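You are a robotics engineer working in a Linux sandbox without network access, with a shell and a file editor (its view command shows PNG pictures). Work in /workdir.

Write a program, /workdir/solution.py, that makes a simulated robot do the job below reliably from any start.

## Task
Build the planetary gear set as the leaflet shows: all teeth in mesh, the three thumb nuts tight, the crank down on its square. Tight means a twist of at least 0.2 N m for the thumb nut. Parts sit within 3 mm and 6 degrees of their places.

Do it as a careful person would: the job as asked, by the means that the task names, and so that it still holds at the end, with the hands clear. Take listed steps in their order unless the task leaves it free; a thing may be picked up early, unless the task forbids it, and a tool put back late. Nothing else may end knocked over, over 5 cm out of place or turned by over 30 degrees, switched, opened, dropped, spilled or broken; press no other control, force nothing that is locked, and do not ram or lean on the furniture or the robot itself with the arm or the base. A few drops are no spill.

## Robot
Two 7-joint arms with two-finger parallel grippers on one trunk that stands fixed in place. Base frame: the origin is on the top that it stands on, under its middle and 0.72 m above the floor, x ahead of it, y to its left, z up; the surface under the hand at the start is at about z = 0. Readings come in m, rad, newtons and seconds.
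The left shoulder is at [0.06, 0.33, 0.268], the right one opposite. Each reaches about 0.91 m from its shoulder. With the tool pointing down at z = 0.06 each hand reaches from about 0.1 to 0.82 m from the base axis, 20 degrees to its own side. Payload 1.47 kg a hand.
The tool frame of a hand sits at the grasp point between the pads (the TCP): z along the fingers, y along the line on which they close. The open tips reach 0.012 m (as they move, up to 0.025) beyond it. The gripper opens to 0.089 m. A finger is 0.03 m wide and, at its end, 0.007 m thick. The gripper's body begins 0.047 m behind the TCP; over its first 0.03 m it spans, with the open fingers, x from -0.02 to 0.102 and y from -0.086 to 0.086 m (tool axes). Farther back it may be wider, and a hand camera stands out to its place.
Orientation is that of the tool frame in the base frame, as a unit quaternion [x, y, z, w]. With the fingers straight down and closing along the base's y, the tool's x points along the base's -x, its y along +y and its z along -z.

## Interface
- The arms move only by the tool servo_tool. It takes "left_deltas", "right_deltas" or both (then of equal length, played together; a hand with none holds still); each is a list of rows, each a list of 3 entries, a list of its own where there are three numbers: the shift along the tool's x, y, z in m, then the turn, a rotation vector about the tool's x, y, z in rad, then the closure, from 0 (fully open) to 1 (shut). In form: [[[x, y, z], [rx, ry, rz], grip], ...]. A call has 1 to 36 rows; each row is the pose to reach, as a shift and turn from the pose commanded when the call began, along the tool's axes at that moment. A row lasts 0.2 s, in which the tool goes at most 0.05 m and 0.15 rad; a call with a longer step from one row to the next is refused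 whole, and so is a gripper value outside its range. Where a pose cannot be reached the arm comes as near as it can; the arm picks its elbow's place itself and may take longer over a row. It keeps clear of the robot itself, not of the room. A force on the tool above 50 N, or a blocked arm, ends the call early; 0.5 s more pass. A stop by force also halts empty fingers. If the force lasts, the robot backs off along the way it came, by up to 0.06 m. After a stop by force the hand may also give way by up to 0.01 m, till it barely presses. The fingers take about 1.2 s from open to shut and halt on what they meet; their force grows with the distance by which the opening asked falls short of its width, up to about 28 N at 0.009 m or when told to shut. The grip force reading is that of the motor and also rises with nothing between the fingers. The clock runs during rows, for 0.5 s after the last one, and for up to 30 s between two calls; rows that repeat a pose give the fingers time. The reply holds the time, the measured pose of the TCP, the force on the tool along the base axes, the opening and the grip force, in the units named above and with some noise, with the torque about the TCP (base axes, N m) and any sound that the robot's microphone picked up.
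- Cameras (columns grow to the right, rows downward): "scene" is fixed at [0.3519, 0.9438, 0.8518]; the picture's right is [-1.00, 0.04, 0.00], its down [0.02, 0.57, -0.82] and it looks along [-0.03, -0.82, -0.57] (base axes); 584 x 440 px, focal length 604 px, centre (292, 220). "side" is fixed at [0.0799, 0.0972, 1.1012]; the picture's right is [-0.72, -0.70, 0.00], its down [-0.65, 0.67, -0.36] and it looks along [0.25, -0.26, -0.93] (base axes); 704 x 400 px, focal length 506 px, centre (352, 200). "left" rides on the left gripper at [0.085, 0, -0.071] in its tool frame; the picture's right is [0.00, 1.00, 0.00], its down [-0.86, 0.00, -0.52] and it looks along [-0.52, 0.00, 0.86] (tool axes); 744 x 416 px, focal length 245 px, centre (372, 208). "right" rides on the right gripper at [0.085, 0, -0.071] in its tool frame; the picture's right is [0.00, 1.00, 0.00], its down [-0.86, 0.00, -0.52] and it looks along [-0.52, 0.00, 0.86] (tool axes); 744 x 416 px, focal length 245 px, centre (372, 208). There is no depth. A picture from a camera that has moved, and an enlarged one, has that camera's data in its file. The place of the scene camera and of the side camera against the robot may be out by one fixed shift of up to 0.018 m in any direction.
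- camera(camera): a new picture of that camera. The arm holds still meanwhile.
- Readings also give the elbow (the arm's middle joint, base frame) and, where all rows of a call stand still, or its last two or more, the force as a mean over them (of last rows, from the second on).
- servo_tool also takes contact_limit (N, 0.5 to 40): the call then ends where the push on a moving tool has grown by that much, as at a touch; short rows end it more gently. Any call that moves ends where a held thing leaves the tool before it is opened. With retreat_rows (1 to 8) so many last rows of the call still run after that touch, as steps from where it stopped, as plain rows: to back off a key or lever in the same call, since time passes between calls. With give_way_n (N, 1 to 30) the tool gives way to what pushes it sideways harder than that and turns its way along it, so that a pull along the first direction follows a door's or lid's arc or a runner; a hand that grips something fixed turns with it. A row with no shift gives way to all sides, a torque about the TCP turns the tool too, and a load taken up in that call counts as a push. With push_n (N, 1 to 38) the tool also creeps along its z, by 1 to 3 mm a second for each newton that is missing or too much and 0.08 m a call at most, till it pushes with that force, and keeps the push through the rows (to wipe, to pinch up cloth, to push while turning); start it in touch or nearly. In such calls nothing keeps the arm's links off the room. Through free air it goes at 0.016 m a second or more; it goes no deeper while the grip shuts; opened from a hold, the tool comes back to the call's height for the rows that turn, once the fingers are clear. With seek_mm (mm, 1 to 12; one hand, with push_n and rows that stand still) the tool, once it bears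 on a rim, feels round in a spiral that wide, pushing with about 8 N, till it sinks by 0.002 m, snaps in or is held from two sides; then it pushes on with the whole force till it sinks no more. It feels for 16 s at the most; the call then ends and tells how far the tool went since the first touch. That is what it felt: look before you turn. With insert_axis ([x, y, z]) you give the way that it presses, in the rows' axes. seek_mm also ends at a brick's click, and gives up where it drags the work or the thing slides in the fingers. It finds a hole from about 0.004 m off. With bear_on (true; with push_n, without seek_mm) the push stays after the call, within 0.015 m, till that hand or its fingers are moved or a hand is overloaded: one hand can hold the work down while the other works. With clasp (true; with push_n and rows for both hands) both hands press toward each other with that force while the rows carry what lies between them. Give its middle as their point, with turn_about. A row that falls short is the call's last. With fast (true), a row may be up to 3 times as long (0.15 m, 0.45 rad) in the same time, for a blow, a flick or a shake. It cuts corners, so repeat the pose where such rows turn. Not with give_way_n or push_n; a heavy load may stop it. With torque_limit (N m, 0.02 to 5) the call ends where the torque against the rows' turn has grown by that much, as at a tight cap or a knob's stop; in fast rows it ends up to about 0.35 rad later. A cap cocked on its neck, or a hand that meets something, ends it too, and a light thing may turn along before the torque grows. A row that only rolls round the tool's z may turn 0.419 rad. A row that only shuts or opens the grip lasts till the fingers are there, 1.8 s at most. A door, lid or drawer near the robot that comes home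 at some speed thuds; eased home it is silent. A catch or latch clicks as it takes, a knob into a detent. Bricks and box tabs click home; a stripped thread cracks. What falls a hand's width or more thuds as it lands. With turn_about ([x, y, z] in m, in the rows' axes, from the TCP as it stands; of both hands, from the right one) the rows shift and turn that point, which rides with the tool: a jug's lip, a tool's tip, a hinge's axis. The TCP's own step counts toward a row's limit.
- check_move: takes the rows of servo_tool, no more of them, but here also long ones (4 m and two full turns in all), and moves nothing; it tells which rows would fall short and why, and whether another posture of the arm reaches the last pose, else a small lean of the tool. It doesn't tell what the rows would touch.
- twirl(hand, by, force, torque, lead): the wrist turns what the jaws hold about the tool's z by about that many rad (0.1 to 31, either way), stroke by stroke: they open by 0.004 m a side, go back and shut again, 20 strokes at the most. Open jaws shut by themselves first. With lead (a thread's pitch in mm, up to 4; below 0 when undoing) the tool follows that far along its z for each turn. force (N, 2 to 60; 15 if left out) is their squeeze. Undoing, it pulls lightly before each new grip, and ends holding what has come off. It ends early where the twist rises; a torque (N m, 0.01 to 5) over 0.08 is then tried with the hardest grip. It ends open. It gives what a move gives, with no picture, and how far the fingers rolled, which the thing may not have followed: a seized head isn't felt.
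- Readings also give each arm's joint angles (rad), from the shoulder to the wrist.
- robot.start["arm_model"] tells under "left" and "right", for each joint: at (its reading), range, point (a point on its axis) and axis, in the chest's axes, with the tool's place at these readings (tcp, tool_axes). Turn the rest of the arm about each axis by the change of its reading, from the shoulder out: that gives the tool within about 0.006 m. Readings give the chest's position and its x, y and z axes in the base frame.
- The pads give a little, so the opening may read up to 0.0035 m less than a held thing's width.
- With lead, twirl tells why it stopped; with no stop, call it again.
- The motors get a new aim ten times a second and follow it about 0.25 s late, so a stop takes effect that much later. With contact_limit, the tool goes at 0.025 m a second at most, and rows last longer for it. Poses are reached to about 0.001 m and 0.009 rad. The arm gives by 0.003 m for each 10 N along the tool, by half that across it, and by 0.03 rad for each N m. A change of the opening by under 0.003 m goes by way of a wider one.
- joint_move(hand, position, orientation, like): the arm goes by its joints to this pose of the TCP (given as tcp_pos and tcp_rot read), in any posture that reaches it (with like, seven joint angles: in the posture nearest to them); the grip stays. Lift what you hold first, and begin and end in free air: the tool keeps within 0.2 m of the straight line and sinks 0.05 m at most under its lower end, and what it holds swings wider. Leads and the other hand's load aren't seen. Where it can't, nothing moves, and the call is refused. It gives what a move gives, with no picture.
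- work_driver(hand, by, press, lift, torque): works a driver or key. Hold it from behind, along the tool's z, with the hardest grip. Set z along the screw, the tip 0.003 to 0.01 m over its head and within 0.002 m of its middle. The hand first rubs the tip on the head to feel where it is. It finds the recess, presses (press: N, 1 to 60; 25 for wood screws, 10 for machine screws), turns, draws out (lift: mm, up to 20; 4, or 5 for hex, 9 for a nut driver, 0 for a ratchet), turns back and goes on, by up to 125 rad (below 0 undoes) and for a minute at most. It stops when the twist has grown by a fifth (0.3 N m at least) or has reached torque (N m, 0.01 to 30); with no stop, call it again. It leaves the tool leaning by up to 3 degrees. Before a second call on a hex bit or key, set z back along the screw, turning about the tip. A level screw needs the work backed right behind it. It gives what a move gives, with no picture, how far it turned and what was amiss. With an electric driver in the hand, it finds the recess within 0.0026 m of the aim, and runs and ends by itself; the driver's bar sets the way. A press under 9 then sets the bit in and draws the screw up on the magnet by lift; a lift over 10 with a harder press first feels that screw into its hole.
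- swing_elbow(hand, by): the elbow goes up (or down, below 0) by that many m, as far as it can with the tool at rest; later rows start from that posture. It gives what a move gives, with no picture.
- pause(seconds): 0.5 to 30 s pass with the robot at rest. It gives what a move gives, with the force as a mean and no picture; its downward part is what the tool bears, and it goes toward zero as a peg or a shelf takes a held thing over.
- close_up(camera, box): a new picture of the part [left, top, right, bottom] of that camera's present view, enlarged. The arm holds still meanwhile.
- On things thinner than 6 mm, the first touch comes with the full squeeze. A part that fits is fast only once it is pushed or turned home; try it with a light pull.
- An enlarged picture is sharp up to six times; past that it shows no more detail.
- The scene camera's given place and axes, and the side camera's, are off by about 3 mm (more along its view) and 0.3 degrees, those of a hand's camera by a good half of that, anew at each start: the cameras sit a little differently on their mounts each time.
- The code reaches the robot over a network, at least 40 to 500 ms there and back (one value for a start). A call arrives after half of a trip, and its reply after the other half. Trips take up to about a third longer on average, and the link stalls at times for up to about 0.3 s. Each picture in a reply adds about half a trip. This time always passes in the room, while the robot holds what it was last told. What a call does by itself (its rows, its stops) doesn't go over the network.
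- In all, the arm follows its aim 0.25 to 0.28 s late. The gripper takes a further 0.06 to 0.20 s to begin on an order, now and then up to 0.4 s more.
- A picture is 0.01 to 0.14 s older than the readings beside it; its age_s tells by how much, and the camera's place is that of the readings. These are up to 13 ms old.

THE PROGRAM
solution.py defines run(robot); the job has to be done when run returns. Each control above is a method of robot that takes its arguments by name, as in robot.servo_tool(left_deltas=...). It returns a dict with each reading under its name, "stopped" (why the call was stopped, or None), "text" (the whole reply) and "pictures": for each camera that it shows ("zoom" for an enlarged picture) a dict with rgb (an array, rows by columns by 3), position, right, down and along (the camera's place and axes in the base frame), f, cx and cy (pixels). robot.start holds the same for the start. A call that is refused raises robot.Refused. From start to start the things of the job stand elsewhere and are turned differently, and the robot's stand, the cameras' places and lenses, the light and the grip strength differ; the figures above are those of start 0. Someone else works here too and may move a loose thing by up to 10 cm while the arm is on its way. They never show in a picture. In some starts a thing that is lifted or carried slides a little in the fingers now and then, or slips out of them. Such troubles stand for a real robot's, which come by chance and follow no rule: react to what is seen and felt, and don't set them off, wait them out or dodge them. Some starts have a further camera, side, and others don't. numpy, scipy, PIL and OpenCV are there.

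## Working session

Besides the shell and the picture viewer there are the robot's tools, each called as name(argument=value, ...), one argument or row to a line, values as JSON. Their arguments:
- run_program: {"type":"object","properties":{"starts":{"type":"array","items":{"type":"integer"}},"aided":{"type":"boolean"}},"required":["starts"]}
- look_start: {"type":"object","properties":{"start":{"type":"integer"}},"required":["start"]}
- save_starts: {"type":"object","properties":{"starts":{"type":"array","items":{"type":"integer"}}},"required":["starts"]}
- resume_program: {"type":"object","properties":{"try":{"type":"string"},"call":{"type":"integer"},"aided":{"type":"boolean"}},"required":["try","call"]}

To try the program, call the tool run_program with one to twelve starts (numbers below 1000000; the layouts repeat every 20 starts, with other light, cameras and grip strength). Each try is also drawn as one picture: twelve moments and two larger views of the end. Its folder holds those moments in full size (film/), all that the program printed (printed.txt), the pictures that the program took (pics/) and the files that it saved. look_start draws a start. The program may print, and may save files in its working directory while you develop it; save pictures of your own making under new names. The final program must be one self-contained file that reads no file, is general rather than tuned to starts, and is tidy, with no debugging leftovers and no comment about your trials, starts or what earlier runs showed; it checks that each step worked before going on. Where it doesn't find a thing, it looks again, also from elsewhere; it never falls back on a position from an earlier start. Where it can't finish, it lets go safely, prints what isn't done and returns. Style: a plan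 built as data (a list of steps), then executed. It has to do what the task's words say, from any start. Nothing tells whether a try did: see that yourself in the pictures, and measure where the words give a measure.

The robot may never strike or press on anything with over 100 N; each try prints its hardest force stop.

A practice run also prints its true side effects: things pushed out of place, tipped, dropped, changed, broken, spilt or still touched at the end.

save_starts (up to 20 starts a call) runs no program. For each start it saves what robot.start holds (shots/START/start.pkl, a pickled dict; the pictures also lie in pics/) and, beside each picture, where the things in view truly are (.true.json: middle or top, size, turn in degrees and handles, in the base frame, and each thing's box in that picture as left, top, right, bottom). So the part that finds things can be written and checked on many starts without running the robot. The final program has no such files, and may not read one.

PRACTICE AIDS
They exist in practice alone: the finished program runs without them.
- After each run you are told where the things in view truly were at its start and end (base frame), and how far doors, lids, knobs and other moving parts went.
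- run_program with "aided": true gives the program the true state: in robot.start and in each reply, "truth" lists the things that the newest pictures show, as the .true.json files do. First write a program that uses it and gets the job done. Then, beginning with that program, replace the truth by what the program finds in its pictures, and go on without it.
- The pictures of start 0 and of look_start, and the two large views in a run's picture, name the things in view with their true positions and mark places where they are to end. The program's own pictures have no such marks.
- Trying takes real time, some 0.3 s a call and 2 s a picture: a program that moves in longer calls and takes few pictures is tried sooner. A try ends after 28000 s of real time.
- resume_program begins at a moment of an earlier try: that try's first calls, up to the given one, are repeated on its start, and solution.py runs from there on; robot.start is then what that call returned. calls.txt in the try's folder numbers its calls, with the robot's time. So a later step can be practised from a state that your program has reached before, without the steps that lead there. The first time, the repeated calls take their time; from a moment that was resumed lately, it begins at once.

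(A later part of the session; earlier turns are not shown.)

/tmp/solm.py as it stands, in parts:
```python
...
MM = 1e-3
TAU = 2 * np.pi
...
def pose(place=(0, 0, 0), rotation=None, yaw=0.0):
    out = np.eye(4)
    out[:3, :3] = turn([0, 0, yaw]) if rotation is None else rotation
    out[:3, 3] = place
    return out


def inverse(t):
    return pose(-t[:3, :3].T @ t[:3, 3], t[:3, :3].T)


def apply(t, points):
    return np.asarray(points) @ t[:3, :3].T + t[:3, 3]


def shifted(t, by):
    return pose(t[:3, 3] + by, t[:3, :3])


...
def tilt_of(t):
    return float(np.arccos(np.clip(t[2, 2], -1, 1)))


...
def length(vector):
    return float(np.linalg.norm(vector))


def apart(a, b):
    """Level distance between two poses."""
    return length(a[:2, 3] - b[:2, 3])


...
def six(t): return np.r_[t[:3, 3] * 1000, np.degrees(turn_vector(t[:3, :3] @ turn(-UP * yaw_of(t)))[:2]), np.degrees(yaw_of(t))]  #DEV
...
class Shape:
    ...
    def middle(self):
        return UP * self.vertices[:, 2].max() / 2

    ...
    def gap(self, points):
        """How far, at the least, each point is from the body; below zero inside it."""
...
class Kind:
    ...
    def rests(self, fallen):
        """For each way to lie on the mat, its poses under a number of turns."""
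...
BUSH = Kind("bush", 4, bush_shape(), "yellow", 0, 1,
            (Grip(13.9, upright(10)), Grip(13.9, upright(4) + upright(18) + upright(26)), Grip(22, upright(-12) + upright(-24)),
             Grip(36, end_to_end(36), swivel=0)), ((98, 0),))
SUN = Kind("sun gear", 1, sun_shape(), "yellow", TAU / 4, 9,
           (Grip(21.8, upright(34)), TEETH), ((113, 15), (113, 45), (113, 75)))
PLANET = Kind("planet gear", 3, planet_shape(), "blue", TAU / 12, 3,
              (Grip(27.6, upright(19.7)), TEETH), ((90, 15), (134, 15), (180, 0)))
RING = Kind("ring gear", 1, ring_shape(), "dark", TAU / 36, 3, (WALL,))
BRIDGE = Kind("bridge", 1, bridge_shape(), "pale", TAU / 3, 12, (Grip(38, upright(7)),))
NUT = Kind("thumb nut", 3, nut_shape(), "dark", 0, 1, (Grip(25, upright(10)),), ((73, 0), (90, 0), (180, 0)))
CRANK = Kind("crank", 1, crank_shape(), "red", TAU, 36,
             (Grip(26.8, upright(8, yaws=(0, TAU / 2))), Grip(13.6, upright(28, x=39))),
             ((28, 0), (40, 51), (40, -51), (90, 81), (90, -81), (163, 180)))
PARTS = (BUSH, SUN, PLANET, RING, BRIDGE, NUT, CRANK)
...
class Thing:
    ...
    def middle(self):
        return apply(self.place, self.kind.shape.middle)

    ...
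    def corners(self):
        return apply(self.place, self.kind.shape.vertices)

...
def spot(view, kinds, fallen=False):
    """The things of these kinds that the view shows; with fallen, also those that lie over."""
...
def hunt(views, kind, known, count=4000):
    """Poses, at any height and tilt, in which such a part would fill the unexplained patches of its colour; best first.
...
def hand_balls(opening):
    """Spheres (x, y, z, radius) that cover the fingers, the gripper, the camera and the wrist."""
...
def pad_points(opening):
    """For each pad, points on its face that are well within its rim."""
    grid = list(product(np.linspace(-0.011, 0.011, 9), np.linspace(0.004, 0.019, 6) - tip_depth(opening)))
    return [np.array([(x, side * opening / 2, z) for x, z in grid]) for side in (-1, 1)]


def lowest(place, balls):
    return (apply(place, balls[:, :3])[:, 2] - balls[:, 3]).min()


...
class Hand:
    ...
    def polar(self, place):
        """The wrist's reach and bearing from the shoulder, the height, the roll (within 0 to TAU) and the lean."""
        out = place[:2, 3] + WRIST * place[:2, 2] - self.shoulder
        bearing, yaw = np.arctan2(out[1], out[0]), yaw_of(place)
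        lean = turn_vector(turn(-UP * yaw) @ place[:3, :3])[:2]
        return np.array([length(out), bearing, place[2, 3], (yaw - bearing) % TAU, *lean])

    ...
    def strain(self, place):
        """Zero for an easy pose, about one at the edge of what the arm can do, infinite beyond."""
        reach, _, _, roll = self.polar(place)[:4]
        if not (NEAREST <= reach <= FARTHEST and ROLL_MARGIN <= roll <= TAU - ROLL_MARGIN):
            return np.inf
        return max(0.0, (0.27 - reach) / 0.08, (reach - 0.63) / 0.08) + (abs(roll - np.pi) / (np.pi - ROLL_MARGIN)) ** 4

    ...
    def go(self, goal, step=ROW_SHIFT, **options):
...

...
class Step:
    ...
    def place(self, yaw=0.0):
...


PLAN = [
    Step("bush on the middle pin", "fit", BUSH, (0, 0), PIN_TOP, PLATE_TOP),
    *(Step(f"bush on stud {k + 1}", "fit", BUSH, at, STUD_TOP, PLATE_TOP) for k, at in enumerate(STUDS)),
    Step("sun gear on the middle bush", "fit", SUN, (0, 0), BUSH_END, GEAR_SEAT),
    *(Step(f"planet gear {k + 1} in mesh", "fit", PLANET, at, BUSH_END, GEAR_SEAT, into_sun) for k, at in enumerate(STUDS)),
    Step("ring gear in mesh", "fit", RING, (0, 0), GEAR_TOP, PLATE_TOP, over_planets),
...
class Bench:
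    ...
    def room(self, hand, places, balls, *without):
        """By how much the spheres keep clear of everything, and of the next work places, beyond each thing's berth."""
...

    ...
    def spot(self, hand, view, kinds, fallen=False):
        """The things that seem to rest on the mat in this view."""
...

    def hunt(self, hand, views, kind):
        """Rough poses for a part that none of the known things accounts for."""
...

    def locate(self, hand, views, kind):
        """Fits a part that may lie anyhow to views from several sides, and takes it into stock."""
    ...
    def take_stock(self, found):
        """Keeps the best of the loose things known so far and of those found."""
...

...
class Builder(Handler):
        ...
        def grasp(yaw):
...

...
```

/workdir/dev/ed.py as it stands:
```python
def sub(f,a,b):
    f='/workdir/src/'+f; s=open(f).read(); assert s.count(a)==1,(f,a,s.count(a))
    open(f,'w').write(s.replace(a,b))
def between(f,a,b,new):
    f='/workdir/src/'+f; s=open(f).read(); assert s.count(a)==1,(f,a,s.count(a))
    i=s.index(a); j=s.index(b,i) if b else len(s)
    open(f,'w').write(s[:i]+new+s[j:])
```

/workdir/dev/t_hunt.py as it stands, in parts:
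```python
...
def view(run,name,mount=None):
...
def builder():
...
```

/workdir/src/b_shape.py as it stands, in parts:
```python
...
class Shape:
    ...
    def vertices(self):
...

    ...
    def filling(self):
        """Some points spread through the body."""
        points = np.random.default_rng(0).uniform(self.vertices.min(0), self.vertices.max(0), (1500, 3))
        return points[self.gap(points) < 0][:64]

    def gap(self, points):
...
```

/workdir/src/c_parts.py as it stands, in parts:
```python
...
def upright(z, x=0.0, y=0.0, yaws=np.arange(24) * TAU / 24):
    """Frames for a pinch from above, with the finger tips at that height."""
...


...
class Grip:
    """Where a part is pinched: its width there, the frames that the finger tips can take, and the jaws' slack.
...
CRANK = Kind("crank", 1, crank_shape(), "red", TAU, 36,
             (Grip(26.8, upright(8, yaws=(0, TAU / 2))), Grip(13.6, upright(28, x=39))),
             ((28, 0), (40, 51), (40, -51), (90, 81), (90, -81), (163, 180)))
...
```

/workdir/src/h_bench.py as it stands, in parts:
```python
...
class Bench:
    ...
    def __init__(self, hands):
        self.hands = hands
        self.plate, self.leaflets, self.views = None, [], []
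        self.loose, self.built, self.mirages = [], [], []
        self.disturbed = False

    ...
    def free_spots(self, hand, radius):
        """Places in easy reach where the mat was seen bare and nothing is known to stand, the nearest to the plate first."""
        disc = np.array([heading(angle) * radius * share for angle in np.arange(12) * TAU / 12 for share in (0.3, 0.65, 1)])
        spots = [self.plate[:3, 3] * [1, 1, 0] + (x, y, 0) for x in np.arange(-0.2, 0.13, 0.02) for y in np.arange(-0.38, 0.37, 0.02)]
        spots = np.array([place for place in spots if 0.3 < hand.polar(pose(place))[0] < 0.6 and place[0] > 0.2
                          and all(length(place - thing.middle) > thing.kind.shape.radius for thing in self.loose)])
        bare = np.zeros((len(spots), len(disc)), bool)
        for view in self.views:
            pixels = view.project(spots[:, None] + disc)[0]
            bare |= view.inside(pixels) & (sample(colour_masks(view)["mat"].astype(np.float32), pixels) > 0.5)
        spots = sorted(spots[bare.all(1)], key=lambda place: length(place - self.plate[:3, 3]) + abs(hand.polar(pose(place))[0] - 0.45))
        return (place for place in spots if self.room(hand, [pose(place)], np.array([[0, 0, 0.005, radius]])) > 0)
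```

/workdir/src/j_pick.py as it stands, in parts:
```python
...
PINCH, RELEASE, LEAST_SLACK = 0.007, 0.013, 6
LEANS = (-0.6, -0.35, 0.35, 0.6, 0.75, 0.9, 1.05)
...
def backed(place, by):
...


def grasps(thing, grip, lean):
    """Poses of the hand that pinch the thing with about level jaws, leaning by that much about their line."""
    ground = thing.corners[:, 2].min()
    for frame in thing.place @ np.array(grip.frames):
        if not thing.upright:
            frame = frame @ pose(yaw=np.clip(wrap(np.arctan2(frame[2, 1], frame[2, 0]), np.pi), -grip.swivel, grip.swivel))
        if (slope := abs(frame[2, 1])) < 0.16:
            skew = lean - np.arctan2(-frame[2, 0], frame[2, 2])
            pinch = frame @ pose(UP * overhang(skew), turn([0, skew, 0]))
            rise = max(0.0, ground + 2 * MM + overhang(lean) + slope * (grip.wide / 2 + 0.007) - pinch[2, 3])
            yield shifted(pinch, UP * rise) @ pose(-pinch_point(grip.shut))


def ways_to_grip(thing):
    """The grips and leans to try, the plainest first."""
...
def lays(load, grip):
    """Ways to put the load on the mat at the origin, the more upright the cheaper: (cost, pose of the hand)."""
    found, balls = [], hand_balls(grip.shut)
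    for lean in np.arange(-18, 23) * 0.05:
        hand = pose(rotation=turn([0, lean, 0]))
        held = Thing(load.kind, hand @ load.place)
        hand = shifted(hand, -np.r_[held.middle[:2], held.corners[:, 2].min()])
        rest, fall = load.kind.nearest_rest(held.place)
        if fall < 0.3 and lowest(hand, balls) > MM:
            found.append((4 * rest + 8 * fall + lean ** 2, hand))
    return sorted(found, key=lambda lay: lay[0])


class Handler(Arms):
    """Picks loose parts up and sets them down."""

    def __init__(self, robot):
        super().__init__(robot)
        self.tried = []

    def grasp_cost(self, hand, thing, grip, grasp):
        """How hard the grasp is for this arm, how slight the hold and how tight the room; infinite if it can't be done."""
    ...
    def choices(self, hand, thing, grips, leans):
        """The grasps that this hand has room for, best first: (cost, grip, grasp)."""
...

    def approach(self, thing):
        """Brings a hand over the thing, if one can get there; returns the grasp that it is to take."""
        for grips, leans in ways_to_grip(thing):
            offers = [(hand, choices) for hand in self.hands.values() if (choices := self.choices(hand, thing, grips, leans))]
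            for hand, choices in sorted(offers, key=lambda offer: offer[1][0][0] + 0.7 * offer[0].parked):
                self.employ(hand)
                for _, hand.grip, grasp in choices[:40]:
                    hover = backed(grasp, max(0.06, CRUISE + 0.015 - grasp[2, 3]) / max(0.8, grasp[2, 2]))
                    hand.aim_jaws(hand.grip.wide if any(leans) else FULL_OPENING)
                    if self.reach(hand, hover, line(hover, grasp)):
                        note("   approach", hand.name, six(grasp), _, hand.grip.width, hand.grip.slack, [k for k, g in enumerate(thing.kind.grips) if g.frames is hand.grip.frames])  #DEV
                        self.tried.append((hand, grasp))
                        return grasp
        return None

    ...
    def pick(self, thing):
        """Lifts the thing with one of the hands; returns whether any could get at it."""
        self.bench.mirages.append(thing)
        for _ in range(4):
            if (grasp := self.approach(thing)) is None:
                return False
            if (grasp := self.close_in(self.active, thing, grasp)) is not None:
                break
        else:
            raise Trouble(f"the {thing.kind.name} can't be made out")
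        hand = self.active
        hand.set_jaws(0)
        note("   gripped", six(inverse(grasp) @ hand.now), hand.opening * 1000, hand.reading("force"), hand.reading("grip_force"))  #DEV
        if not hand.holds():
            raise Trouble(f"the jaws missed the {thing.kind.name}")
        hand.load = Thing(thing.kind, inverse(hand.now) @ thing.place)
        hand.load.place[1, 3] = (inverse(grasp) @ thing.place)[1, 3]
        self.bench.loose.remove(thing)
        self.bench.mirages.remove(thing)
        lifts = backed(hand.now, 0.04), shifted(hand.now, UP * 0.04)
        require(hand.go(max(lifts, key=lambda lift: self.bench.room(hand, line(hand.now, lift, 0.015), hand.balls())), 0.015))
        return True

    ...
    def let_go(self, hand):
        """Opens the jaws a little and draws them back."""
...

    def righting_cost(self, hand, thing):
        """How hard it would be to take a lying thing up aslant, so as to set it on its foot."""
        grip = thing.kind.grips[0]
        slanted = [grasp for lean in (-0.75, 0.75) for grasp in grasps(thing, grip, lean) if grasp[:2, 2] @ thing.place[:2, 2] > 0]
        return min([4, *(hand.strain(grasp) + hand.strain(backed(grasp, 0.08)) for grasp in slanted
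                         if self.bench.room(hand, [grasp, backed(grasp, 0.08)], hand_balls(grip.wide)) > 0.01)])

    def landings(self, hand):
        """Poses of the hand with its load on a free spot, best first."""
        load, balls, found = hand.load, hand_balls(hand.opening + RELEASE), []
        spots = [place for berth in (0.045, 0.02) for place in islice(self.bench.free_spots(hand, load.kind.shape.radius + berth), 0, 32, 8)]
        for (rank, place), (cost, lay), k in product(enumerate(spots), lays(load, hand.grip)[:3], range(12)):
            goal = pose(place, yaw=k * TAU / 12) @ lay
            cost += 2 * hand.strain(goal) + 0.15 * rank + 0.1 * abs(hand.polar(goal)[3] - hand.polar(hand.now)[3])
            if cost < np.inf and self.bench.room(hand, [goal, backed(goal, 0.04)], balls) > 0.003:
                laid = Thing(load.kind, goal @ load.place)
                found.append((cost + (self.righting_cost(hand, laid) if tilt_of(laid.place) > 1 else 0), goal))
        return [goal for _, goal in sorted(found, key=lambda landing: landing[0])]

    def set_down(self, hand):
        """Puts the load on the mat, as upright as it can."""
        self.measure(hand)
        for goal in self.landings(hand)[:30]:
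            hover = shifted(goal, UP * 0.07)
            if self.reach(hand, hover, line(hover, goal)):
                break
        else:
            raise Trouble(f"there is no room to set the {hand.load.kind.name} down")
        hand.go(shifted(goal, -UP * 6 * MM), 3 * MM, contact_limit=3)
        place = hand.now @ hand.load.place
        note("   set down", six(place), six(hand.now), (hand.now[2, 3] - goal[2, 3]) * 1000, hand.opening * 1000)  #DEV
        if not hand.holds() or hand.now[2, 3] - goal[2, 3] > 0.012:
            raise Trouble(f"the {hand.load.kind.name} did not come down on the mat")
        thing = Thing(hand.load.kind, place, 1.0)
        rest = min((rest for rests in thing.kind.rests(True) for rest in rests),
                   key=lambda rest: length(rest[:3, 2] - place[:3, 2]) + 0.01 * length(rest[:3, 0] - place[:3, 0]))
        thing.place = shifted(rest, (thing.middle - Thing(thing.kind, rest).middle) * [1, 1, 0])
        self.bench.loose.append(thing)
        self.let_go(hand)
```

```bash
cd /workdir; cat > /tmp/e.py <<'E'
from ed import *
sub('j_pick.py',"        if fall < 0.3 and lowest","        if fall < (0.3 if rest < 1 else 0.5) and lowest")
between('j_pick.py','    def righting_cost(','    def landings(','''    def righting_cost(self, hand, thing):
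        """How hard it would be to take a lying thing up aslant, so as to set it on its foot."""
        for grip in thing.kind.grips:
            slanted = [grasp for lean in (-0.75, 0.75) for grasp in grasps(thing, grip, lean) if grasp[:2, 2] @ thing.place[:2, 2] > 0]
            if slanted:
                return min([4, *(hand.strain(grasp) + hand.strain(backed(grasp, 0.08)) for grasp in slanted
                                 if self.bench.room(hand, [grasp, backed(grasp, 0.08)], hand_balls(grip.wide)) > 0.01)])
        return 4

''')
E
./py /tmp/e.py; cat > dev/t_land.py <<'E'
from t_hunt import *
run='017_start1'; b=builder(); be=b.bench
M={'left':np.array([-0.34,-1.16,-1.96,-0.02,0.5,1.13])/1000,'right':np.array([0.48,1.26,-0.91,0.44,0.41,-0.23])/1000}
be.plate=pose([0.40584,-0.14,0]); be.leaflets=[pose([0.526,0.491,0]),pose([0.5557,-0.112,0],yaw=-0.05)]
be.built=[Thing(s.kind,s.place()) for s in PLAN[:6]]
be.views=[view(run,n,M[n[4:]]) for n in '522_right 525_right 528_right 535_left 539_left'.split()]
found=[t for v in be.views for t in be.spot(b.active,v,PARTS)]
be.take_stock(list(filter(be.on_the_mat,found))); keep=[t for t in be.loose if not (t.kind is PLANET and t.middle[1]>-0.2)]
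rng=np.random.default_rng(0)
for kind,ri in ((BUSH,1),(PLANET,1),(PLANET,3),(CRANK,4),(CRANK,6),(NUT,3),(SUN,1),(RING,0),(BRIDGE,0)):
  for hand in b.hands.values():
    th=Thing(kind,shifted(list(kind.rests(True))[ri][0],[0.3,0.0,0])); msg=[]
    for n in range(4):
        be.loose=keep+[th]; t=time.time(); ch=None
        for grips,leans in (ways_to_grip(th) if n or th.upright else [(kind.grips,(0.0,))]):
            ch=b.choices(hand,th,grips,leans)
            if ch: break
        if not ch: msg.append('nograsp'); break
        c,hand.grip,g=ch[0]; hand.load=Thing(kind,inverse(g)@th.place); be.loose=keep
        hand.reply=dict(hand.reply); hand.reply[hand.name+'_opening']=hand.grip.shut; t1=time.time()
        L=b.landings(hand)
        if not L: msg.append('noland'); break
        p=L[0]@hand.load.place; msg.append((round(np.degrees(tilt_of(g))),(p[:2,3]*1000).round().tolist(),round(np.degrees(tilt_of(p))),round(t1-t,1),round(time.time()-t1,1)))
        if tilt_of(p)<0.3: break
        rest=min((r for R in kind.rests(True) for r in R),key=lambda r:length(r[:3,2]-p[:3,2])+0.01*length(r[:3,0]-p[:3,0]))
        th=Thing(kind,shifted(rest,(Thing(kind,p).middle-Thing(kind,rest).middle)*[1,1,0]))
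    hand.load=None
    print(kind.name,ri,hand.name,msg,flush=True)
E
./py dev/t_land.py
```

```text
bush 1 left [(0, [226.0, 38.0], 98, 0.3, 4.4), (34, [226.0, -180.0], 1, 0.8, 0.7)]
bush 1 right [(0, [266.0, 22.0], 98, 0.4, 5.0), (34, [266.0, 40.0], 1, 1.1, 0.8)]
planet gear 1 left [(0, [226.0, 16.0], 90, 0.1, 2.8), (34, [226.0, -180.0], 1, 0.3, 0.7)]
planet gear 1 right [(0, [252.0, 32.0], 90, 0.1, 4.3), (35, [266.0, 40.0], 1, 0.4, 1.0)]
planet gear 3 left [(0, [216.0, -6.0], 134, 0.3, 1.9), (0, [212.0, -8.0], 91, 0.4, 1.9), (60, [226.0, -180.0], 1, 0.5, 0.7)]
planet gear 3 right [(0, [275.0, 35.0], 137, 0.2, 2.5), (0, [252.0, 32.0], 91, 0.6, 3.4), (35, [266.0, 40.0], 1, 0.6, 1.3)]
crank 4 left ['nograsp']
crank 4 right ['nograsp']
crank 6 left [(0, [200.0, -204.0], 163, 0.1, 1.1), (0, [206.0, -207.0], 163, 0.3, 1.1), (0, [206.0, -207.0], 163, 0.5, 1.4), (0, [206.0, -207.0], 163, 0.5, 1.2)]
crank 6 right [(0, [342.0, -454.0], 163, 0.1, 2.1), (0, [346.0, -453.0], 163, 0.5, 1.9), (0, [346.0, -453.0], 163, 0.6, 2.2), (0, [346.0, -453.0], 163, 0.5, 1.8)]
thumb nut 3 left [(0, [246.0, -160.0], 180, 0.2, 14.8), (60, [246.0, -171.0], 94, 1.2, 3.0), (20, [246.0, -159.0], 7, 0.1, 1.0)]
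thumb nut 3 right [(0, [286.0, 20.0], 180, 0.2, 13.3), (60, [295.0, 15.0], 94, 1.1, 3.3), (20, [285.0, 21.0], 7, 0.2, 0.9)]
sun gear 1 left [(0, [260.0, 5.0], 113, 0.1, 2.5), (34, [210.0, -192.0], 16, 0.6, 1.5)]
sun gear 1 right [(0, [272.0, 65.0], 113, 0.2, 4.6), (0, [272.0, 65.0], 113, 0.5, 4.3), (0, [272.0, 65.0], 113, 0.4, 4.7), (0, [272.0, 65.0], 113, 0.5, 4.1)]
ring gear 0 left ['noland']
ring gear 0 right [(0, [326.0, -500.0], 0, 0.1, 0.5)]
bridge 0 left [(0, [226.0, -200.0], 0, 0.1, 0.4)]
bridge 0 right [(0, [206.0, 120.0], 0, 0.1, 0.9)]
```

```bash
cd /workdir; cat > /tmp/e.py <<'E'
from ed import *
sub('c_parts.py',"Grip(13.6, upright(28, x=39))),","Grip(13.6, upright(28, x=39)), Grip(26.8, upright(8))),")
between('j_pick.py','class Handler(Arms):','    def approach(','''def hold_cost(thing, grip, grasp):
    """How slight the hold is, and how far from upright it leaves the thing; infinite if it can't be taken."""
    shut, shape, on_thing = hand_balls(grip.shut + 3 * MM), thing.kind.shape, inverse(thing.place) @ grasp
    hold = min((shape.gap(apply(on_thing, pad)) < 0.7 * MM).sum() for pad in pad_points(grip.shut))
    if hold < 2 or lowest(grasp, shut) < 0 or (shape.gap(apply(on_thing, shut[:, :3])) - shut[:, 3]).min() < -MM:
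        return np.inf
    if thing.upright:
        return 3 / hold + 3 * tilt_of(grasp)
    return 3 / hold + tilt_of(grasp) + min((cost for cost, _ in lays(Thing(thing.kind, inverse(on_thing)), grip)), default=np.inf)


def best_holds(thing):
    """The few best grasps on a lying thing, wherever it may be: (cost, grip, grasp)."""
    holds = [(hold_cost(thing, grip, grasp), grip, grasp) for grip, lean in product(thing.kind.grips, LEANS) for grasp in grasps(thing, grip, lean)]
    return sorted(holds, key=lambda hold: hold[0])[:10]


def at_rest(thing):
    """The thing as it will lie on the mat once it is let go."""
    rest = min((rest for rests in thing.kind.rests(True) for rest in rests),
               key=lambda rest: length(rest[:3, 2] - thing.place[:3, 2]) + 0.3 * length(rest[:3, 0] - thing.place[:3, 0]) * bool(thing.kind.period))
    return Thing(thing.kind, shifted(rest, (thing.middle - Thing(thing.kind, rest).middle) * [1, 1, 0]), 1.0)


class Handler(Arms):
    """Picks loose parts up and sets them down."""

    def __init__(self, robot):
        super().__init__(robot)
        self.tried = []

    def access_cost(self, hand, thing, grip, grasp):
        """How hard the grasp is for this arm, and how tight the room for its fingers; infinite if it can't be done."""
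        cost = hand.strain(grasp) + hand.strain(backed(grasp, 0.08))
        if cost == np.inf:
            return cost
        room = self.bench.room(hand, [backed(grasp, by) for by in (0, 0.015, 0.035, 0.06, 0.09)], hand_balls(grip.wide), thing)
        repeats = sum(other is hand and np.allclose(grasp, place, atol=0.2) and apart(grasp, place) < 0.01 for other, place in self.tried)
        return cost + 2 * max(0.0, 1 - room / 0.015) + 0.7 * repeats if room > 0 else np.inf

    def choices(self, hand, thing, grips, leans):
        """The grasps that this hand can take, best first: (cost, grip, grasp)."""
        found = []
        for grip, lean in product(grips, leans):
            for grasp in grasps(thing, grip, lean):
                cost = self.access_cost(hand, thing, grip, grasp)
                if cost < np.inf and (cost := cost + hold_cost(thing, grip, grasp)) < np.inf:
                    found.append((cost, grip, grasp))
        return sorted(found, key=lambda choice: choice[0])

''')
between('j_pick.py','    def righting_cost(','    def set_down(','''    def landings(self, hand):
        """Poses of the hand with its load on a free spot, best first. A part left lying is to be easy to take up again."""
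        load, balls, found = hand.load, hand_balls(hand.opening + RELEASE), []
        spots = [place for berth in (0.045, 0.02, 0.002)
                 for place in islice(self.bench.free_spots(hand, load.kind.shape.radius + berth), 0, 24, 8)]
        for lay_cost, lay in lays(load, hand.grip)[:3]:
            laid = at_rest(Thing(load.kind, lay @ load.place))
            holds = [] if laid.upright else best_holds(laid)
            for (rank, place), k in product(enumerate(spots), range(12)):
                site = pose(place, yaw=k * TAU / 12)
                goal = site @ lay
                cost = lay_cost + 2 * hand.strain(goal) + 0.15 * rank + 0.1 * abs(hand.polar(goal)[3] - hand.polar(hand.now)[3])
                if cost < np.inf and self.bench.room(hand, [goal, backed(goal, 0.04)], balls) > 0.003:
                    again = [hold + self.access_cost(hand, laid, grip, site @ grasp) for hold, grip, grasp in holds]
                    found.append((cost + min(20, min(again, default=0)), goal))
        return [goal for _, goal in sorted(found, key=lambda landing: landing[0])]

''')
between('j_pick.py','        thing = Thing(hand.load.kind, place, 1.0)','        self.let_go(hand)','''        self.bench.loose.append(at_rest(Thing(hand.load.kind, place)))
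''')
sub('j_pick.py','''        self.bench.mirages.remove(thing)
''','''        self.bench.mirages.remove(thing)
        self.bench.vacated = [thing.middle * [1, 1, 0]]
''')
sub('h_bench.py',"self.loose, self.built, self.mirages = [], [], []","self.loose, self.built, self.mirages, self.vacated = [], [], [], []")
sub('h_bench.py',"return (place for place in spots if self.room","return (place for place in spots + self.vacated if self.room")
E
./py /tmp/e.py; sed -i 's/for grips,leans in (ways_to_grip(th) if n or th.upright else \[(kind.grips,(0.0,))\]):/for grips,leans in (ways_to_grip(th) if n or th.upright or kind is CRANK else [(kind.grips,(0.0,))]):/; s/\[0.3,0.0,0\]/[0.27,0.06,0]/' dev/t_land.py; ./py dev/t_land.py
```

```text
bush 1 left [(0, [235.0, 35.0], 98, 0.3, 7.6), (34, [226.0, -180.0], 1, 1.5, 0.9)]
bush 1 right [(0, [266.0, 22.0], 98, 0.3, 6.5), (34, [266.0, 40.0], 1, 1.3, 1.0)]
planet gear 1 left [(0, [210.0, -240.0], 90, 0.1, 5.7), (35, [226.0, -180.0], 1, 0.3, 0.8)]
planet gear 1 right [(0, [266.0, 24.0], 90, 0.1, 7.4), (34, [266.0, 40.0], 1, 0.5, 1.1)]
planet gear 3 left [(0, [226.0, -169.0], 134, 0.2, 3.5), (0, [246.0, -104.0], 91, 0.3, 4.3), (20, [226.0, -178.0], 7, 0.4, 0.9)]
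planet gear 3 right [(0, [256.0, 34.0], 134, 0.2, 4.7), (0, [266.0, 24.0], 91, 0.4, 5.0), (34, [266.0, 40.0], 1, 0.4, 1.0)]
crank 4 left [(52, [206.0, -200.0], 1, 0.2, 0.8)]
crank 4 right [(52, [226.0, 60.0], 1, 0.2, 1.2)]
crank 6 left [(0, [206.0, -193.0], 163, 0.9, 7.0), (0, [206.0, -193.0], 163, 0.6, 6.7), (0, [206.0, -193.0], 163, 0.7, 7.3), (0, [206.0, -193.0], 163, 0.6, 6.9)]
crank 6 right [(0, [220.0, 56.0], 163, 1.0, 8.2), (0, [220.0, 56.0], 163, 0.8, 8.2), (0, [220.0, 56.0], 163, 0.8, 8.4), (0, [220.0, 56.0], 163, 0.8, 8.4)]
thumb nut 3 left [(0, [246.0, -160.0], 180, 0.1, 7.1), (60, [237.0, 35.0], 94, 0.9, 5.5), (20, [246.0, -159.0], 7, 0.2, 1.0)]
thumb nut 3 right [(0, [226.0, 80.0], 180, 0.2, 6.8), (60, [295.0, 15.0], 94, 1.0, 5.3), (20, [285.0, 21.0], 7, 0.2, 1.1)]
sun gear 1 left [(0, [312.0, 35.0], 113, 0.1, 5.5), (60, [286.0, 19.0], 1, 0.5, 0.8)]
sun gear 1 right [(0, [200.0, 175.0], 113, 0.1, 7.4), (60, [246.0, 79.0], 1, 0.4, 1.1)]
ring gear 0 left [(0, [206.0, -200.0], 0, 0.1, 0.4)]
ring gear 0 right [(0, [326.0, -500.0], 0, 0.1, 0.8)]
bridge 0 left [(0, [226.0, -200.0], 0, 0.1, 0.7)]
bridge 0 right [(0, [206.0, 120.0], 0, 0.1, 1.0)]
```

```bash
cd /workdir; cat > /tmp/t4.py <<'E'
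from t_hunt import *
th=Thing(CRANK,list(CRANK.rests(True))[6][0])
print(six(th.place), th.corners.max(0))
for gi,grip in enumerate(CRANK.grips):
  for lean in (0.35,0.6,0.9,1.05):
    for g in grasps(th,grip,lean):
        rel=inverse(th.place)@g
        if abs(rel[0,1])<0.8: continue
        shut=hand_balls(grip.shut+3*MM); shape=CRANK.shape
        hold=min((shape.gap(apply(rel,pad))<0.7*MM).sum() for pad in pad_points(grip.shut))
        L=lays(Thing(CRANK,inverse(rel)),grip)
        print(gi,lean,rel[:3,1].round(2),hold,round(lowest(g,shut)*1000,1),round((shape.gap(apply(rel,shut[:,:3]))-shut[:,3]).min()*1000,1),[(round(c,1),round(np.degrees(tilt_of(h@inverse(rel))))) for c,h in L[:1]])
E
./py /tmp/t4.py | head -30
```

```text
[   0.      0.     39.64    0.    163.   -180.  ] [0.06 0.01 0.04]
```

```bash
cd /workdir; sed -i 's/(slope := abs(frame\[2, 1\])) < 0.16/(slope := abs(frame[2, 1])) < 0.31/' src/j_pick.py; ./py /tmp/t4.py | head -12; for s in 2 9 6; do grep calibrate runs/017_start$s/log.txt | cut -c1-90; done; ./py - <<'E'
import json,glob,numpy as np
for run,P in (('017_start2',(0.324,0.25)),('017_start9',(0.38,-0.31)),('017_start4',(0.49,-0.1)),('017_start0',(0.3,-0.044))):
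    out=[]
    for f in sorted(glob.glob(f'/workdir/runs/{run}/pics/*_zoom.json'),key=lambda f:int(f.split('/')[-1].split('_')[0])):
        d=json.load(open(f)); p=np.array(d['position']); a=np.array(d['along']); g=p-a*p[2]/a[2]
        if np.hypot(g[0]-P[0],g[1]-P[1])<0.08 and p[2]>0.2: out.append(f.split('/')[-1][:-10])
    print(run,out[:30])
E
```

```text
[   0.      0.     39.64    0.    163.   -180.  ] [0.06 0.01 0.04]
1 0.35 [-0.92  0.38 -0.  ] 14 6.9 -8.3 [(np.float64(14.4), 165)]
1 0.35 [-0.99  0.13 -0.  ] 17 6.1 -7.5 [(np.float64(15.1), 166)]
1 0.35 [-0.92 -0.38  0.  ] 11 5.8 -8.2 [(np.float64(14.2), 162)]
1 0.35 [ 0.92 -0.38  0.  ] 11 5.8 -8.2 [(np.float64(14.2), 162)]
1 0.35 [ 0.99 -0.13 -0.  ] 12 6.1 -8.1 [(np.float64(14.8), 163)]
1 0.35 [0.92 0.38 0.  ] 14 6.9 -8.3 [(np.float64(14.4), 165)]
1 0.6 [-0.92  0.38 -0.  ] 4 6.1 -8.7 [(np.float64(14.7), 168)]
1 0.6 [-0.99  0.13  0.  ] 0 6.4 -8.7 [(np.float64(15.4), 169)]
1 0.6 [-0.92 -0.38  0.  ] 2 6.1 -5.2 [(np.float64(14.3), 162)]
1 0.6 [ 0.92 -0.38  0.  ] 2 6.1 -5.2 [(np.float64(14.3), 162)]
1 0.6 [ 0.99 -0.13  0.  ] 0 6.4 -5.6 [(np.float64(9.6), 100)]
calibrate left [-1.08 -0.08 -2.31 -0.49 -0.3   0.86 -0.57  3.33 -0.23] 0.804 1842
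calibrate right [-0.51 -1.82 -2.05  1.31 -0.06  0.06 -0.15  0.15  0.27] 0.817 1283
calibrate left [ 0.25 -0.68 -1.79  0.82 -0.45 -0.01  1.76  2.28 -0.12] 0.732 1821
calibrate right [ 0.7  -1.22 -2.64  1.22  2.32 -2.   -0.06  0.05  1.01] 0.803 1457
calibrate left [-0.74  0.15 -1.33 -0.52 -4.4  -2.01  3.2   0.72 -1.37] 0.783 1841
calibrate right [ 0.41  0.27  4.67 -2.04 -1.15 -0.56  0.27 -0.42  1.5 ] 0.837 1285
017_start2 ['378', '381', '387', '433', '521', '524', '573', '576', '704', '707', '768', '771', '812', '885', '888', '1050', '1059', '1062', '1175', '1178', '1235', '1238', '1282', '1291', '1294']
017_start9 ['391', '394', '438', '441', '467', '470', '510', '513', '565', '568', '598', '601', '650', '653', '683', '687', '757', '760', '805', '808', '841', '844', '962', '965', '990', '993', '996', '999', '1058', '1061']
017_start4 ['032', '075', '315']
017_start0 ['113', '204']
```

```bash
cd /workdir; ./py dev/t_land.py | grep crank; ls runs/017_start2/pics | grep png | awk -F_ '$1>350 && $1<440' | tr '\n' ' '; echo;  ls runs/017_start9/pics | grep png | awk -F_ '$1>365 && $1<475' | tr '\n' ' '; sed -n '/DROPPED mat planet/,$p' runs/017_start2/log.txt | grep -E "^       [+]|stock" | head -12 | cut -c1-200;  sed -n '/DROPPED thing planet/,$p' runs/017_start9/log.txt | grep -E "^       [+]|stock" | head -10 | cut -c1-200
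```

```text
crank 4 left [(52, [206.0, -200.0], 1, 0.4, 0.9)]
crank 4 right [(52, [226.0, 60.0], 1, 0.4, 1.1)]
crank 6 left [(0, [206.0, -193.0], 163, 1.6, 7.3), (0, [206.0, -193.0], 163, 1.1, 7.1), (0, [206.0, -193.0], 163, 1.1, 7.6), (0, [206.0, -193.0], 163, 1.1, 7.4)]
crank 6 right [(0, [220.0, 56.0], 163, 1.5, 10.8), (0, [220.0, 56.0], 163, 1.7, 12.0), (0, [220.0, 56.0], 163, 1.7, 10.8), (0, [220.0, 56.0], 163, 1.7, 8.9)]
357_right.png 360_right.png 363_right.png 370_left.png 374_left.png 378_zoom.png 381_zoom.png 384_zoom.png 387_zoom.png 390_zoom.png 393_zoom.png 397_zoom.png 400_zoom.png 403_zoom.png 414_right.png 417_right.png 420_right.png 423_right.png 426_right.png 429_right.png 433_zoom.png 436_zoom.png 439_zoom.png 
367_right.png 370_right.png 373_right.png 380_left.png 383_left.png 391_zoom.png 394_zoom.png 397_zoom.png 408_zoom.png 411_zoom.png 414_zoom.png 417_zoom.png 421_zoom.png 424_zoom.png 434_zoom.png 438_zoom.png 441_zoom.png 444_right.png 447_right.png 450_right.png 453_right.png 456_right.png 460_right.png 463_zoom.png 467_zoom.png 470_zoom.png    stock [356.34  10.    -0.     0.     0.     0.07] [524.12  -6.29   0.     0.     0.    -0.38] [475.1  632.94   0.     0.     0.     0.32] ['planet gear']
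       + thumb nut [162.33 121.24  -0.     0.     0.    -0.  ] 0.838
       + thumb nut [ 474.98 -118.24   -0.      0.      0.      0.  ] 0.82
       + thumb nut [ 266.72 -136.01    0.      0.      0.      0.  ] 0.788
       + bridge [ 176.35 -256.78   -0.      0.      0.     -2.69] 0.756
       + crank [ 358.33 -403.56   -0.      0.      0.    -93.25] 0.702
       + planet gear [ 357.59 -286.5    -0.      0.      0.     21.16] 0.628
       + planet gear [ 265.44 -375.1    -0.      0.      0.      7.54] 0.618
       + ring gear [399.83 217.19   0.     0.     0.     7.3 ] 0.53
       + planet gear [323.09 276.33  -0.     0.     0.    24.52] 0.371
   stock [356.34  10.    -0.     0.     0.     0.07] [524.12  -6.29   0.     0.     0.    -0.38] [475.1  632.94   0.     0.     0.     0.32] ['planet gear']
       + thumb nut [ 266.37 -137.04   -0.      0.      0.      0.  ] 0.864
   stock [406.83  60.45   0.     0.     0.     0.19] [572.23  49.18   0.     0.     0.    -1.05] [527.07 692.31   0.     0.     0.     0.1 ] ['planet gear', 'crank']
       + thumb nut [ 208.55 -118.74    0.      0.      0.      0.  ] 0.834
       + thumb nut [534.71  89.37  -0.     0.     0.     0.  ] 0.805
       + thumb nut [399.57 401.21  -0.     0.     0.     0.  ] 0.762
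       + bridge [ 471.24 -123.48   -0.      0.      0.     26.62] 0.726
       + planet gear [ 260.05 -260.58   -0.      0.      0.      1.3 ] 0.621
       + ring gear [407.6  270.83   0.     0.     0.     1.91] 0.599
       + planet gear [ 380.54 -327.23   -0.      0.      0.     12.58] 0.373
       + crank [ 394.14 -293.98   -0.      0.      0.    -78.52] 0.202
   stock [406.83  60.45   0.     0.     0.     0.19] [572.23  49.18   0.     0.     0.    -1.05] [527.07 692.31   0.     0.     0.     0.1 ] ['planet gear', 'crank']
```

```bash
cd /workdir; cat > dev/t_loc.py <<'E'
from t_hunt import *
import sys
CASES=[('017_start2','378 381 384',[-1.08,-0.08,-2.31,-0.49,-0.3,0.86],[356.34,10],[Thing(RING,pose([0.39983,0.21719,0],yaw=np.radians(7.3)),0.6)],5,PLANET,(324,250,40,0)),
('017_start9','391 394 397',[0.7,-1.22,-2.64,1.22,2.32,-2.0],[406.83,60.45],[],6,PLANET,(378,-315,39,29)),
('017_start9','417 421 424',[0.7,-1.22,-2.64,1.22,2.32,-2.0],[406.83,60.45],[],6,CRANK,(384,-304,26,29)),
('017_start10','160 163 166',[-2.02,0.36,0.96,-0.74,-0.26,0.79],[305.71,10.62],[],2,BUSH,(286,26,19,97)),
('017_start10','304 308 311',[-2.02,0.36,0.96,-0.74,-0.26,0.79],[305.71,10.62],[],3,BUSH,(291,28,19,97)),
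('015_start116','086 089 093',[-0.33,0.05,0.,1.42,2.43,1.86],[405.6,-40.1],[],1,BUSH,None),
('015_start116','418 421 424',[-0.17,-0.18,2.26,0.87,-0.35,0.09],[405.6,-40.1],[],3,BUSH,None)]
for run,ids,M,P,loose,nb,kind,truth in CASES:
    b=builder(); be=b.bench; be.plate=pose([P[0]/1e3,P[1]/1e3,0]); be.leaflets=[pose([P[0]/1e3+0.165,P[1]/1e3,0])]; be.loose=list(loose)
    be.built=[Thing(s.kind,s.place()) for s in PLAN[:nb]]
    vs=[view(run,n+'_zoom',np.array(M)/1000) for n in ids.split()]; t=time.time()
    got=[]; be.take_stock=lambda f: got.extend(f)
    gs=be.hunt(b.active,vs,kind); t1=time.time()
    be.locate(b.active,vs,kind)
    print(run,kind.name,truth,'guesses',[((g.middle*1000).round().tolist(),round(np.degrees(tilt_of(g.place))),round(float(g.merit),2)) for g in gs[:3]],'\n    ->',[((g.middle*1000).round(),round(np.degrees(tilt_of(g.place))),round(g.merit,2)) for g in got],round(t1-t,1),round(time.time()-t1,1),flush=True)
E
./py dev/t_loc.py; cp -r src /tmp/src_a; cat > /tmp/e.py <<'E'
from ed import *
sub('b_shape.py','''        """Some points spread through the body."""
        points = np.random.default_rng(0).uniform(self.vertices.min(0), self.vertices.max(0), (1500, 3))
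        return points[self.gap(points) < 0][:64]
''','''        """Some points spread through the body, and more just inside its corners."""
        dice = np.random.default_rng(0)
        points = dice.uniform(self.vertices.min(0), self.vertices.max(0), (1500, 3))
        inward = np.vstack([corners.mean(0) - corners for corners in self.corners])
        corners = self.vertices + MM * inward / np.linalg.norm(inward, axis=1, keepdims=True)
        return np.vstack([points[self.gap(points) < 0][:40], dice.permutation(corners)[:80]])
''')
E
./py /tmp/e.py; echo; ./py dev/t_loc.py
```

```text
017_start2 planet gear (324, 250, 40, 0) guesses [([323.0, 253.0, 28.0], 149, 2.98), ([328.0, 250.0, 35.0], 125, 2.98), ([327.0, 247.0, 36.0], 68, 2.98)] 
    -> [] 2.0 5.1
017_start9 planet gear (378, -315, 39, 29) guesses [([377.0, -313.0, 31.0], 111, 2.94), ([376.0, -317.0, 36.0], 50, 2.94), ([379.0, -311.0, 34.0], 125, 2.94)] 
    -> [] 2.1 4.4
017_start9 crank (384, -304, 26, 29) guesses [] 
    -> [] 2.0 2.0
017_start10 bush (286, 26, 19, 97) guesses [([287.0, 26.0, 16.0], 86, 2.3), ([288.0, 26.0, 15.0], 89, 2.24), ([287.0, 27.0, 15.0], 85, 2.23)] 
    -> [(array([289.,  26.,  11.]), 120, 0.54)] 2.1 2.9
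017_start10 bush (291, 28, 19, 97) guesses [([292.0, 29.0, 18.0], 109, 2.01), ([292.0, 29.0, 18.0], 113, 1.91), ([293.0, 27.0, 10.0], 126, 1.68)] 
    -> [(array([291.,  28.,  18.]), 97, 0.62)] 2.9 3.2
015_start116 bush None guesses [([415.0, -6.0, 28.0], 3, 3.0), ([412.0, -7.0, 20.0], 4, 2.84), ([416.0, -6.0, 17.0], 164, 2.78)] 
    -> [(array([415.,  -6.,  27.]), 0, 0.76)] 2.1 2.9
015_start116 bush None guesses [([414.0, -7.0, 26.0], 7, 3.0), ([416.0, -6.0, 17.0], 169, 2.82), ([412.0, -7.0, 23.0], 16, 2.71)] 
    -> [(array([415.,  -6.,  28.]), 0, 0.75)] 2.3 3.9

017_start2 planet gear (324, 250, 40, 0) guesses [([324.0, 250.0, 38.0], 4, 2.94), ([321.0, 252.0, 33.0], 45, 2.91), ([323.0, 254.0, 27.0], 95, 2.87)] 
    -> [(array([325., 250.,  39.]), 1, 0.64)] 3.0 6.0
017_start9 planet gear (378, -315, 39, 29) guesses [([377.0, -318.0, 30.0], 68, 2.81), ([377.0, -317.0, 31.0], 67, 2.8), ([376.0, -317.0, 32.0], 69, 2.8)] 
    -> [] 2.7 5.0
017_start9 crank (384, -304, 26, 29) guesses [] 
    -> [] 3.3 3.2
017_start10 bush (286, 26, 19, 97) guesses [([286.0, 27.0, 17.0], 98, 1.99), ([286.0, 27.0, 17.0], 98, 1.98), ([287.0, 26.0, 15.0], 113, 1.81)] 
    -> [(array([286.,  26.,  18.]), 98, 0.68)] 3.1 3.9
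017_start10 bush (291, 28, 19, 97) guesses [([292.0, 28.0, 15.0], 83, 1.91), ([292.0, 29.0, 15.0], 67, 1.56), ([292.0, 28.0, 15.0], 113, 1.45)] 
    -> [(array([291.,  28.,  18.]), 97, 0.62)] 3.0 4.0
015_start116 bush None guesses [([415.0, -6.0, 26.0], 1, 2.97), ([412.0, -8.0, 25.0], 8, 2.43), ([415.0, -6.0, 16.0], 166, 2.33)] 
    -> [(array([415.,  -6.,  27.]), 1, 0.76)] 2.9 3.8
015_start116 bush None guesses [([416.0, -6.0, 24.0], 2, 2.8), ([412.0, -4.0, 17.0], 174, 2.25), ([412.0, -7.0, 21.0], 5, 2.25)] 
    -> [(array([415.,  -6.,  28.]), 0, 0.75)] 2.9 3.8
```

```bash
cd /workdir && ls && wc -l src/*.py && ls dev keep && grep -c '#DEV' src/*.py
```

```text
dev
keep
lay.py
log.txt
pics
py
runs
shots
solution.py
src
start0
   89 src/a_head.py
  140 src/b_shape.py
  168 src/c_parts.py
  155 src/d_view.py
  218 src/e_find.py
  216 src/f_hand.py
   64 src/g_plan.py
  110 src/h_bench.py
  159 src/i_arms.py
  245 src/j_pick.py
  215 src/k_build.py
 1779 total
dev:
base.py
c1.py
c2.py
c3.py
c4.py
c5.py
c6.py
e1.py
e2.py
e3.py
e4.py
e5.py
e6.py
ed.py
g1.py
g2.pkl
g2.py
g3.pkl
g3.py
geo.py
geo2.py
inhand.py
inject.py
lg.sh
mont.py
ortho.py
seg.sh
stats.py
t1.py
t2.py
t_cal.py
t_choice.py
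t_ext.py
t_hunt.py
t_inhand.py
t_land.py
t_leaf.py
t_loc.py
t_m.py
t_mc.py
t_mc2.py
t_plate.py
t_spot.py
tru.py
vis.py

keep:
h_build_013.py
src_013
src_015
src/a_head.py:4
src/b_shape.py:0
src/c_parts.py:0
src/d_view.py:0
src/e_find.py:0
src/f_hand.py:3
src/g_plan.py:0
src/h_bench.py:3
src/i_arms.py:5
src/j_pick.py:7
src/k_build.py:7
```

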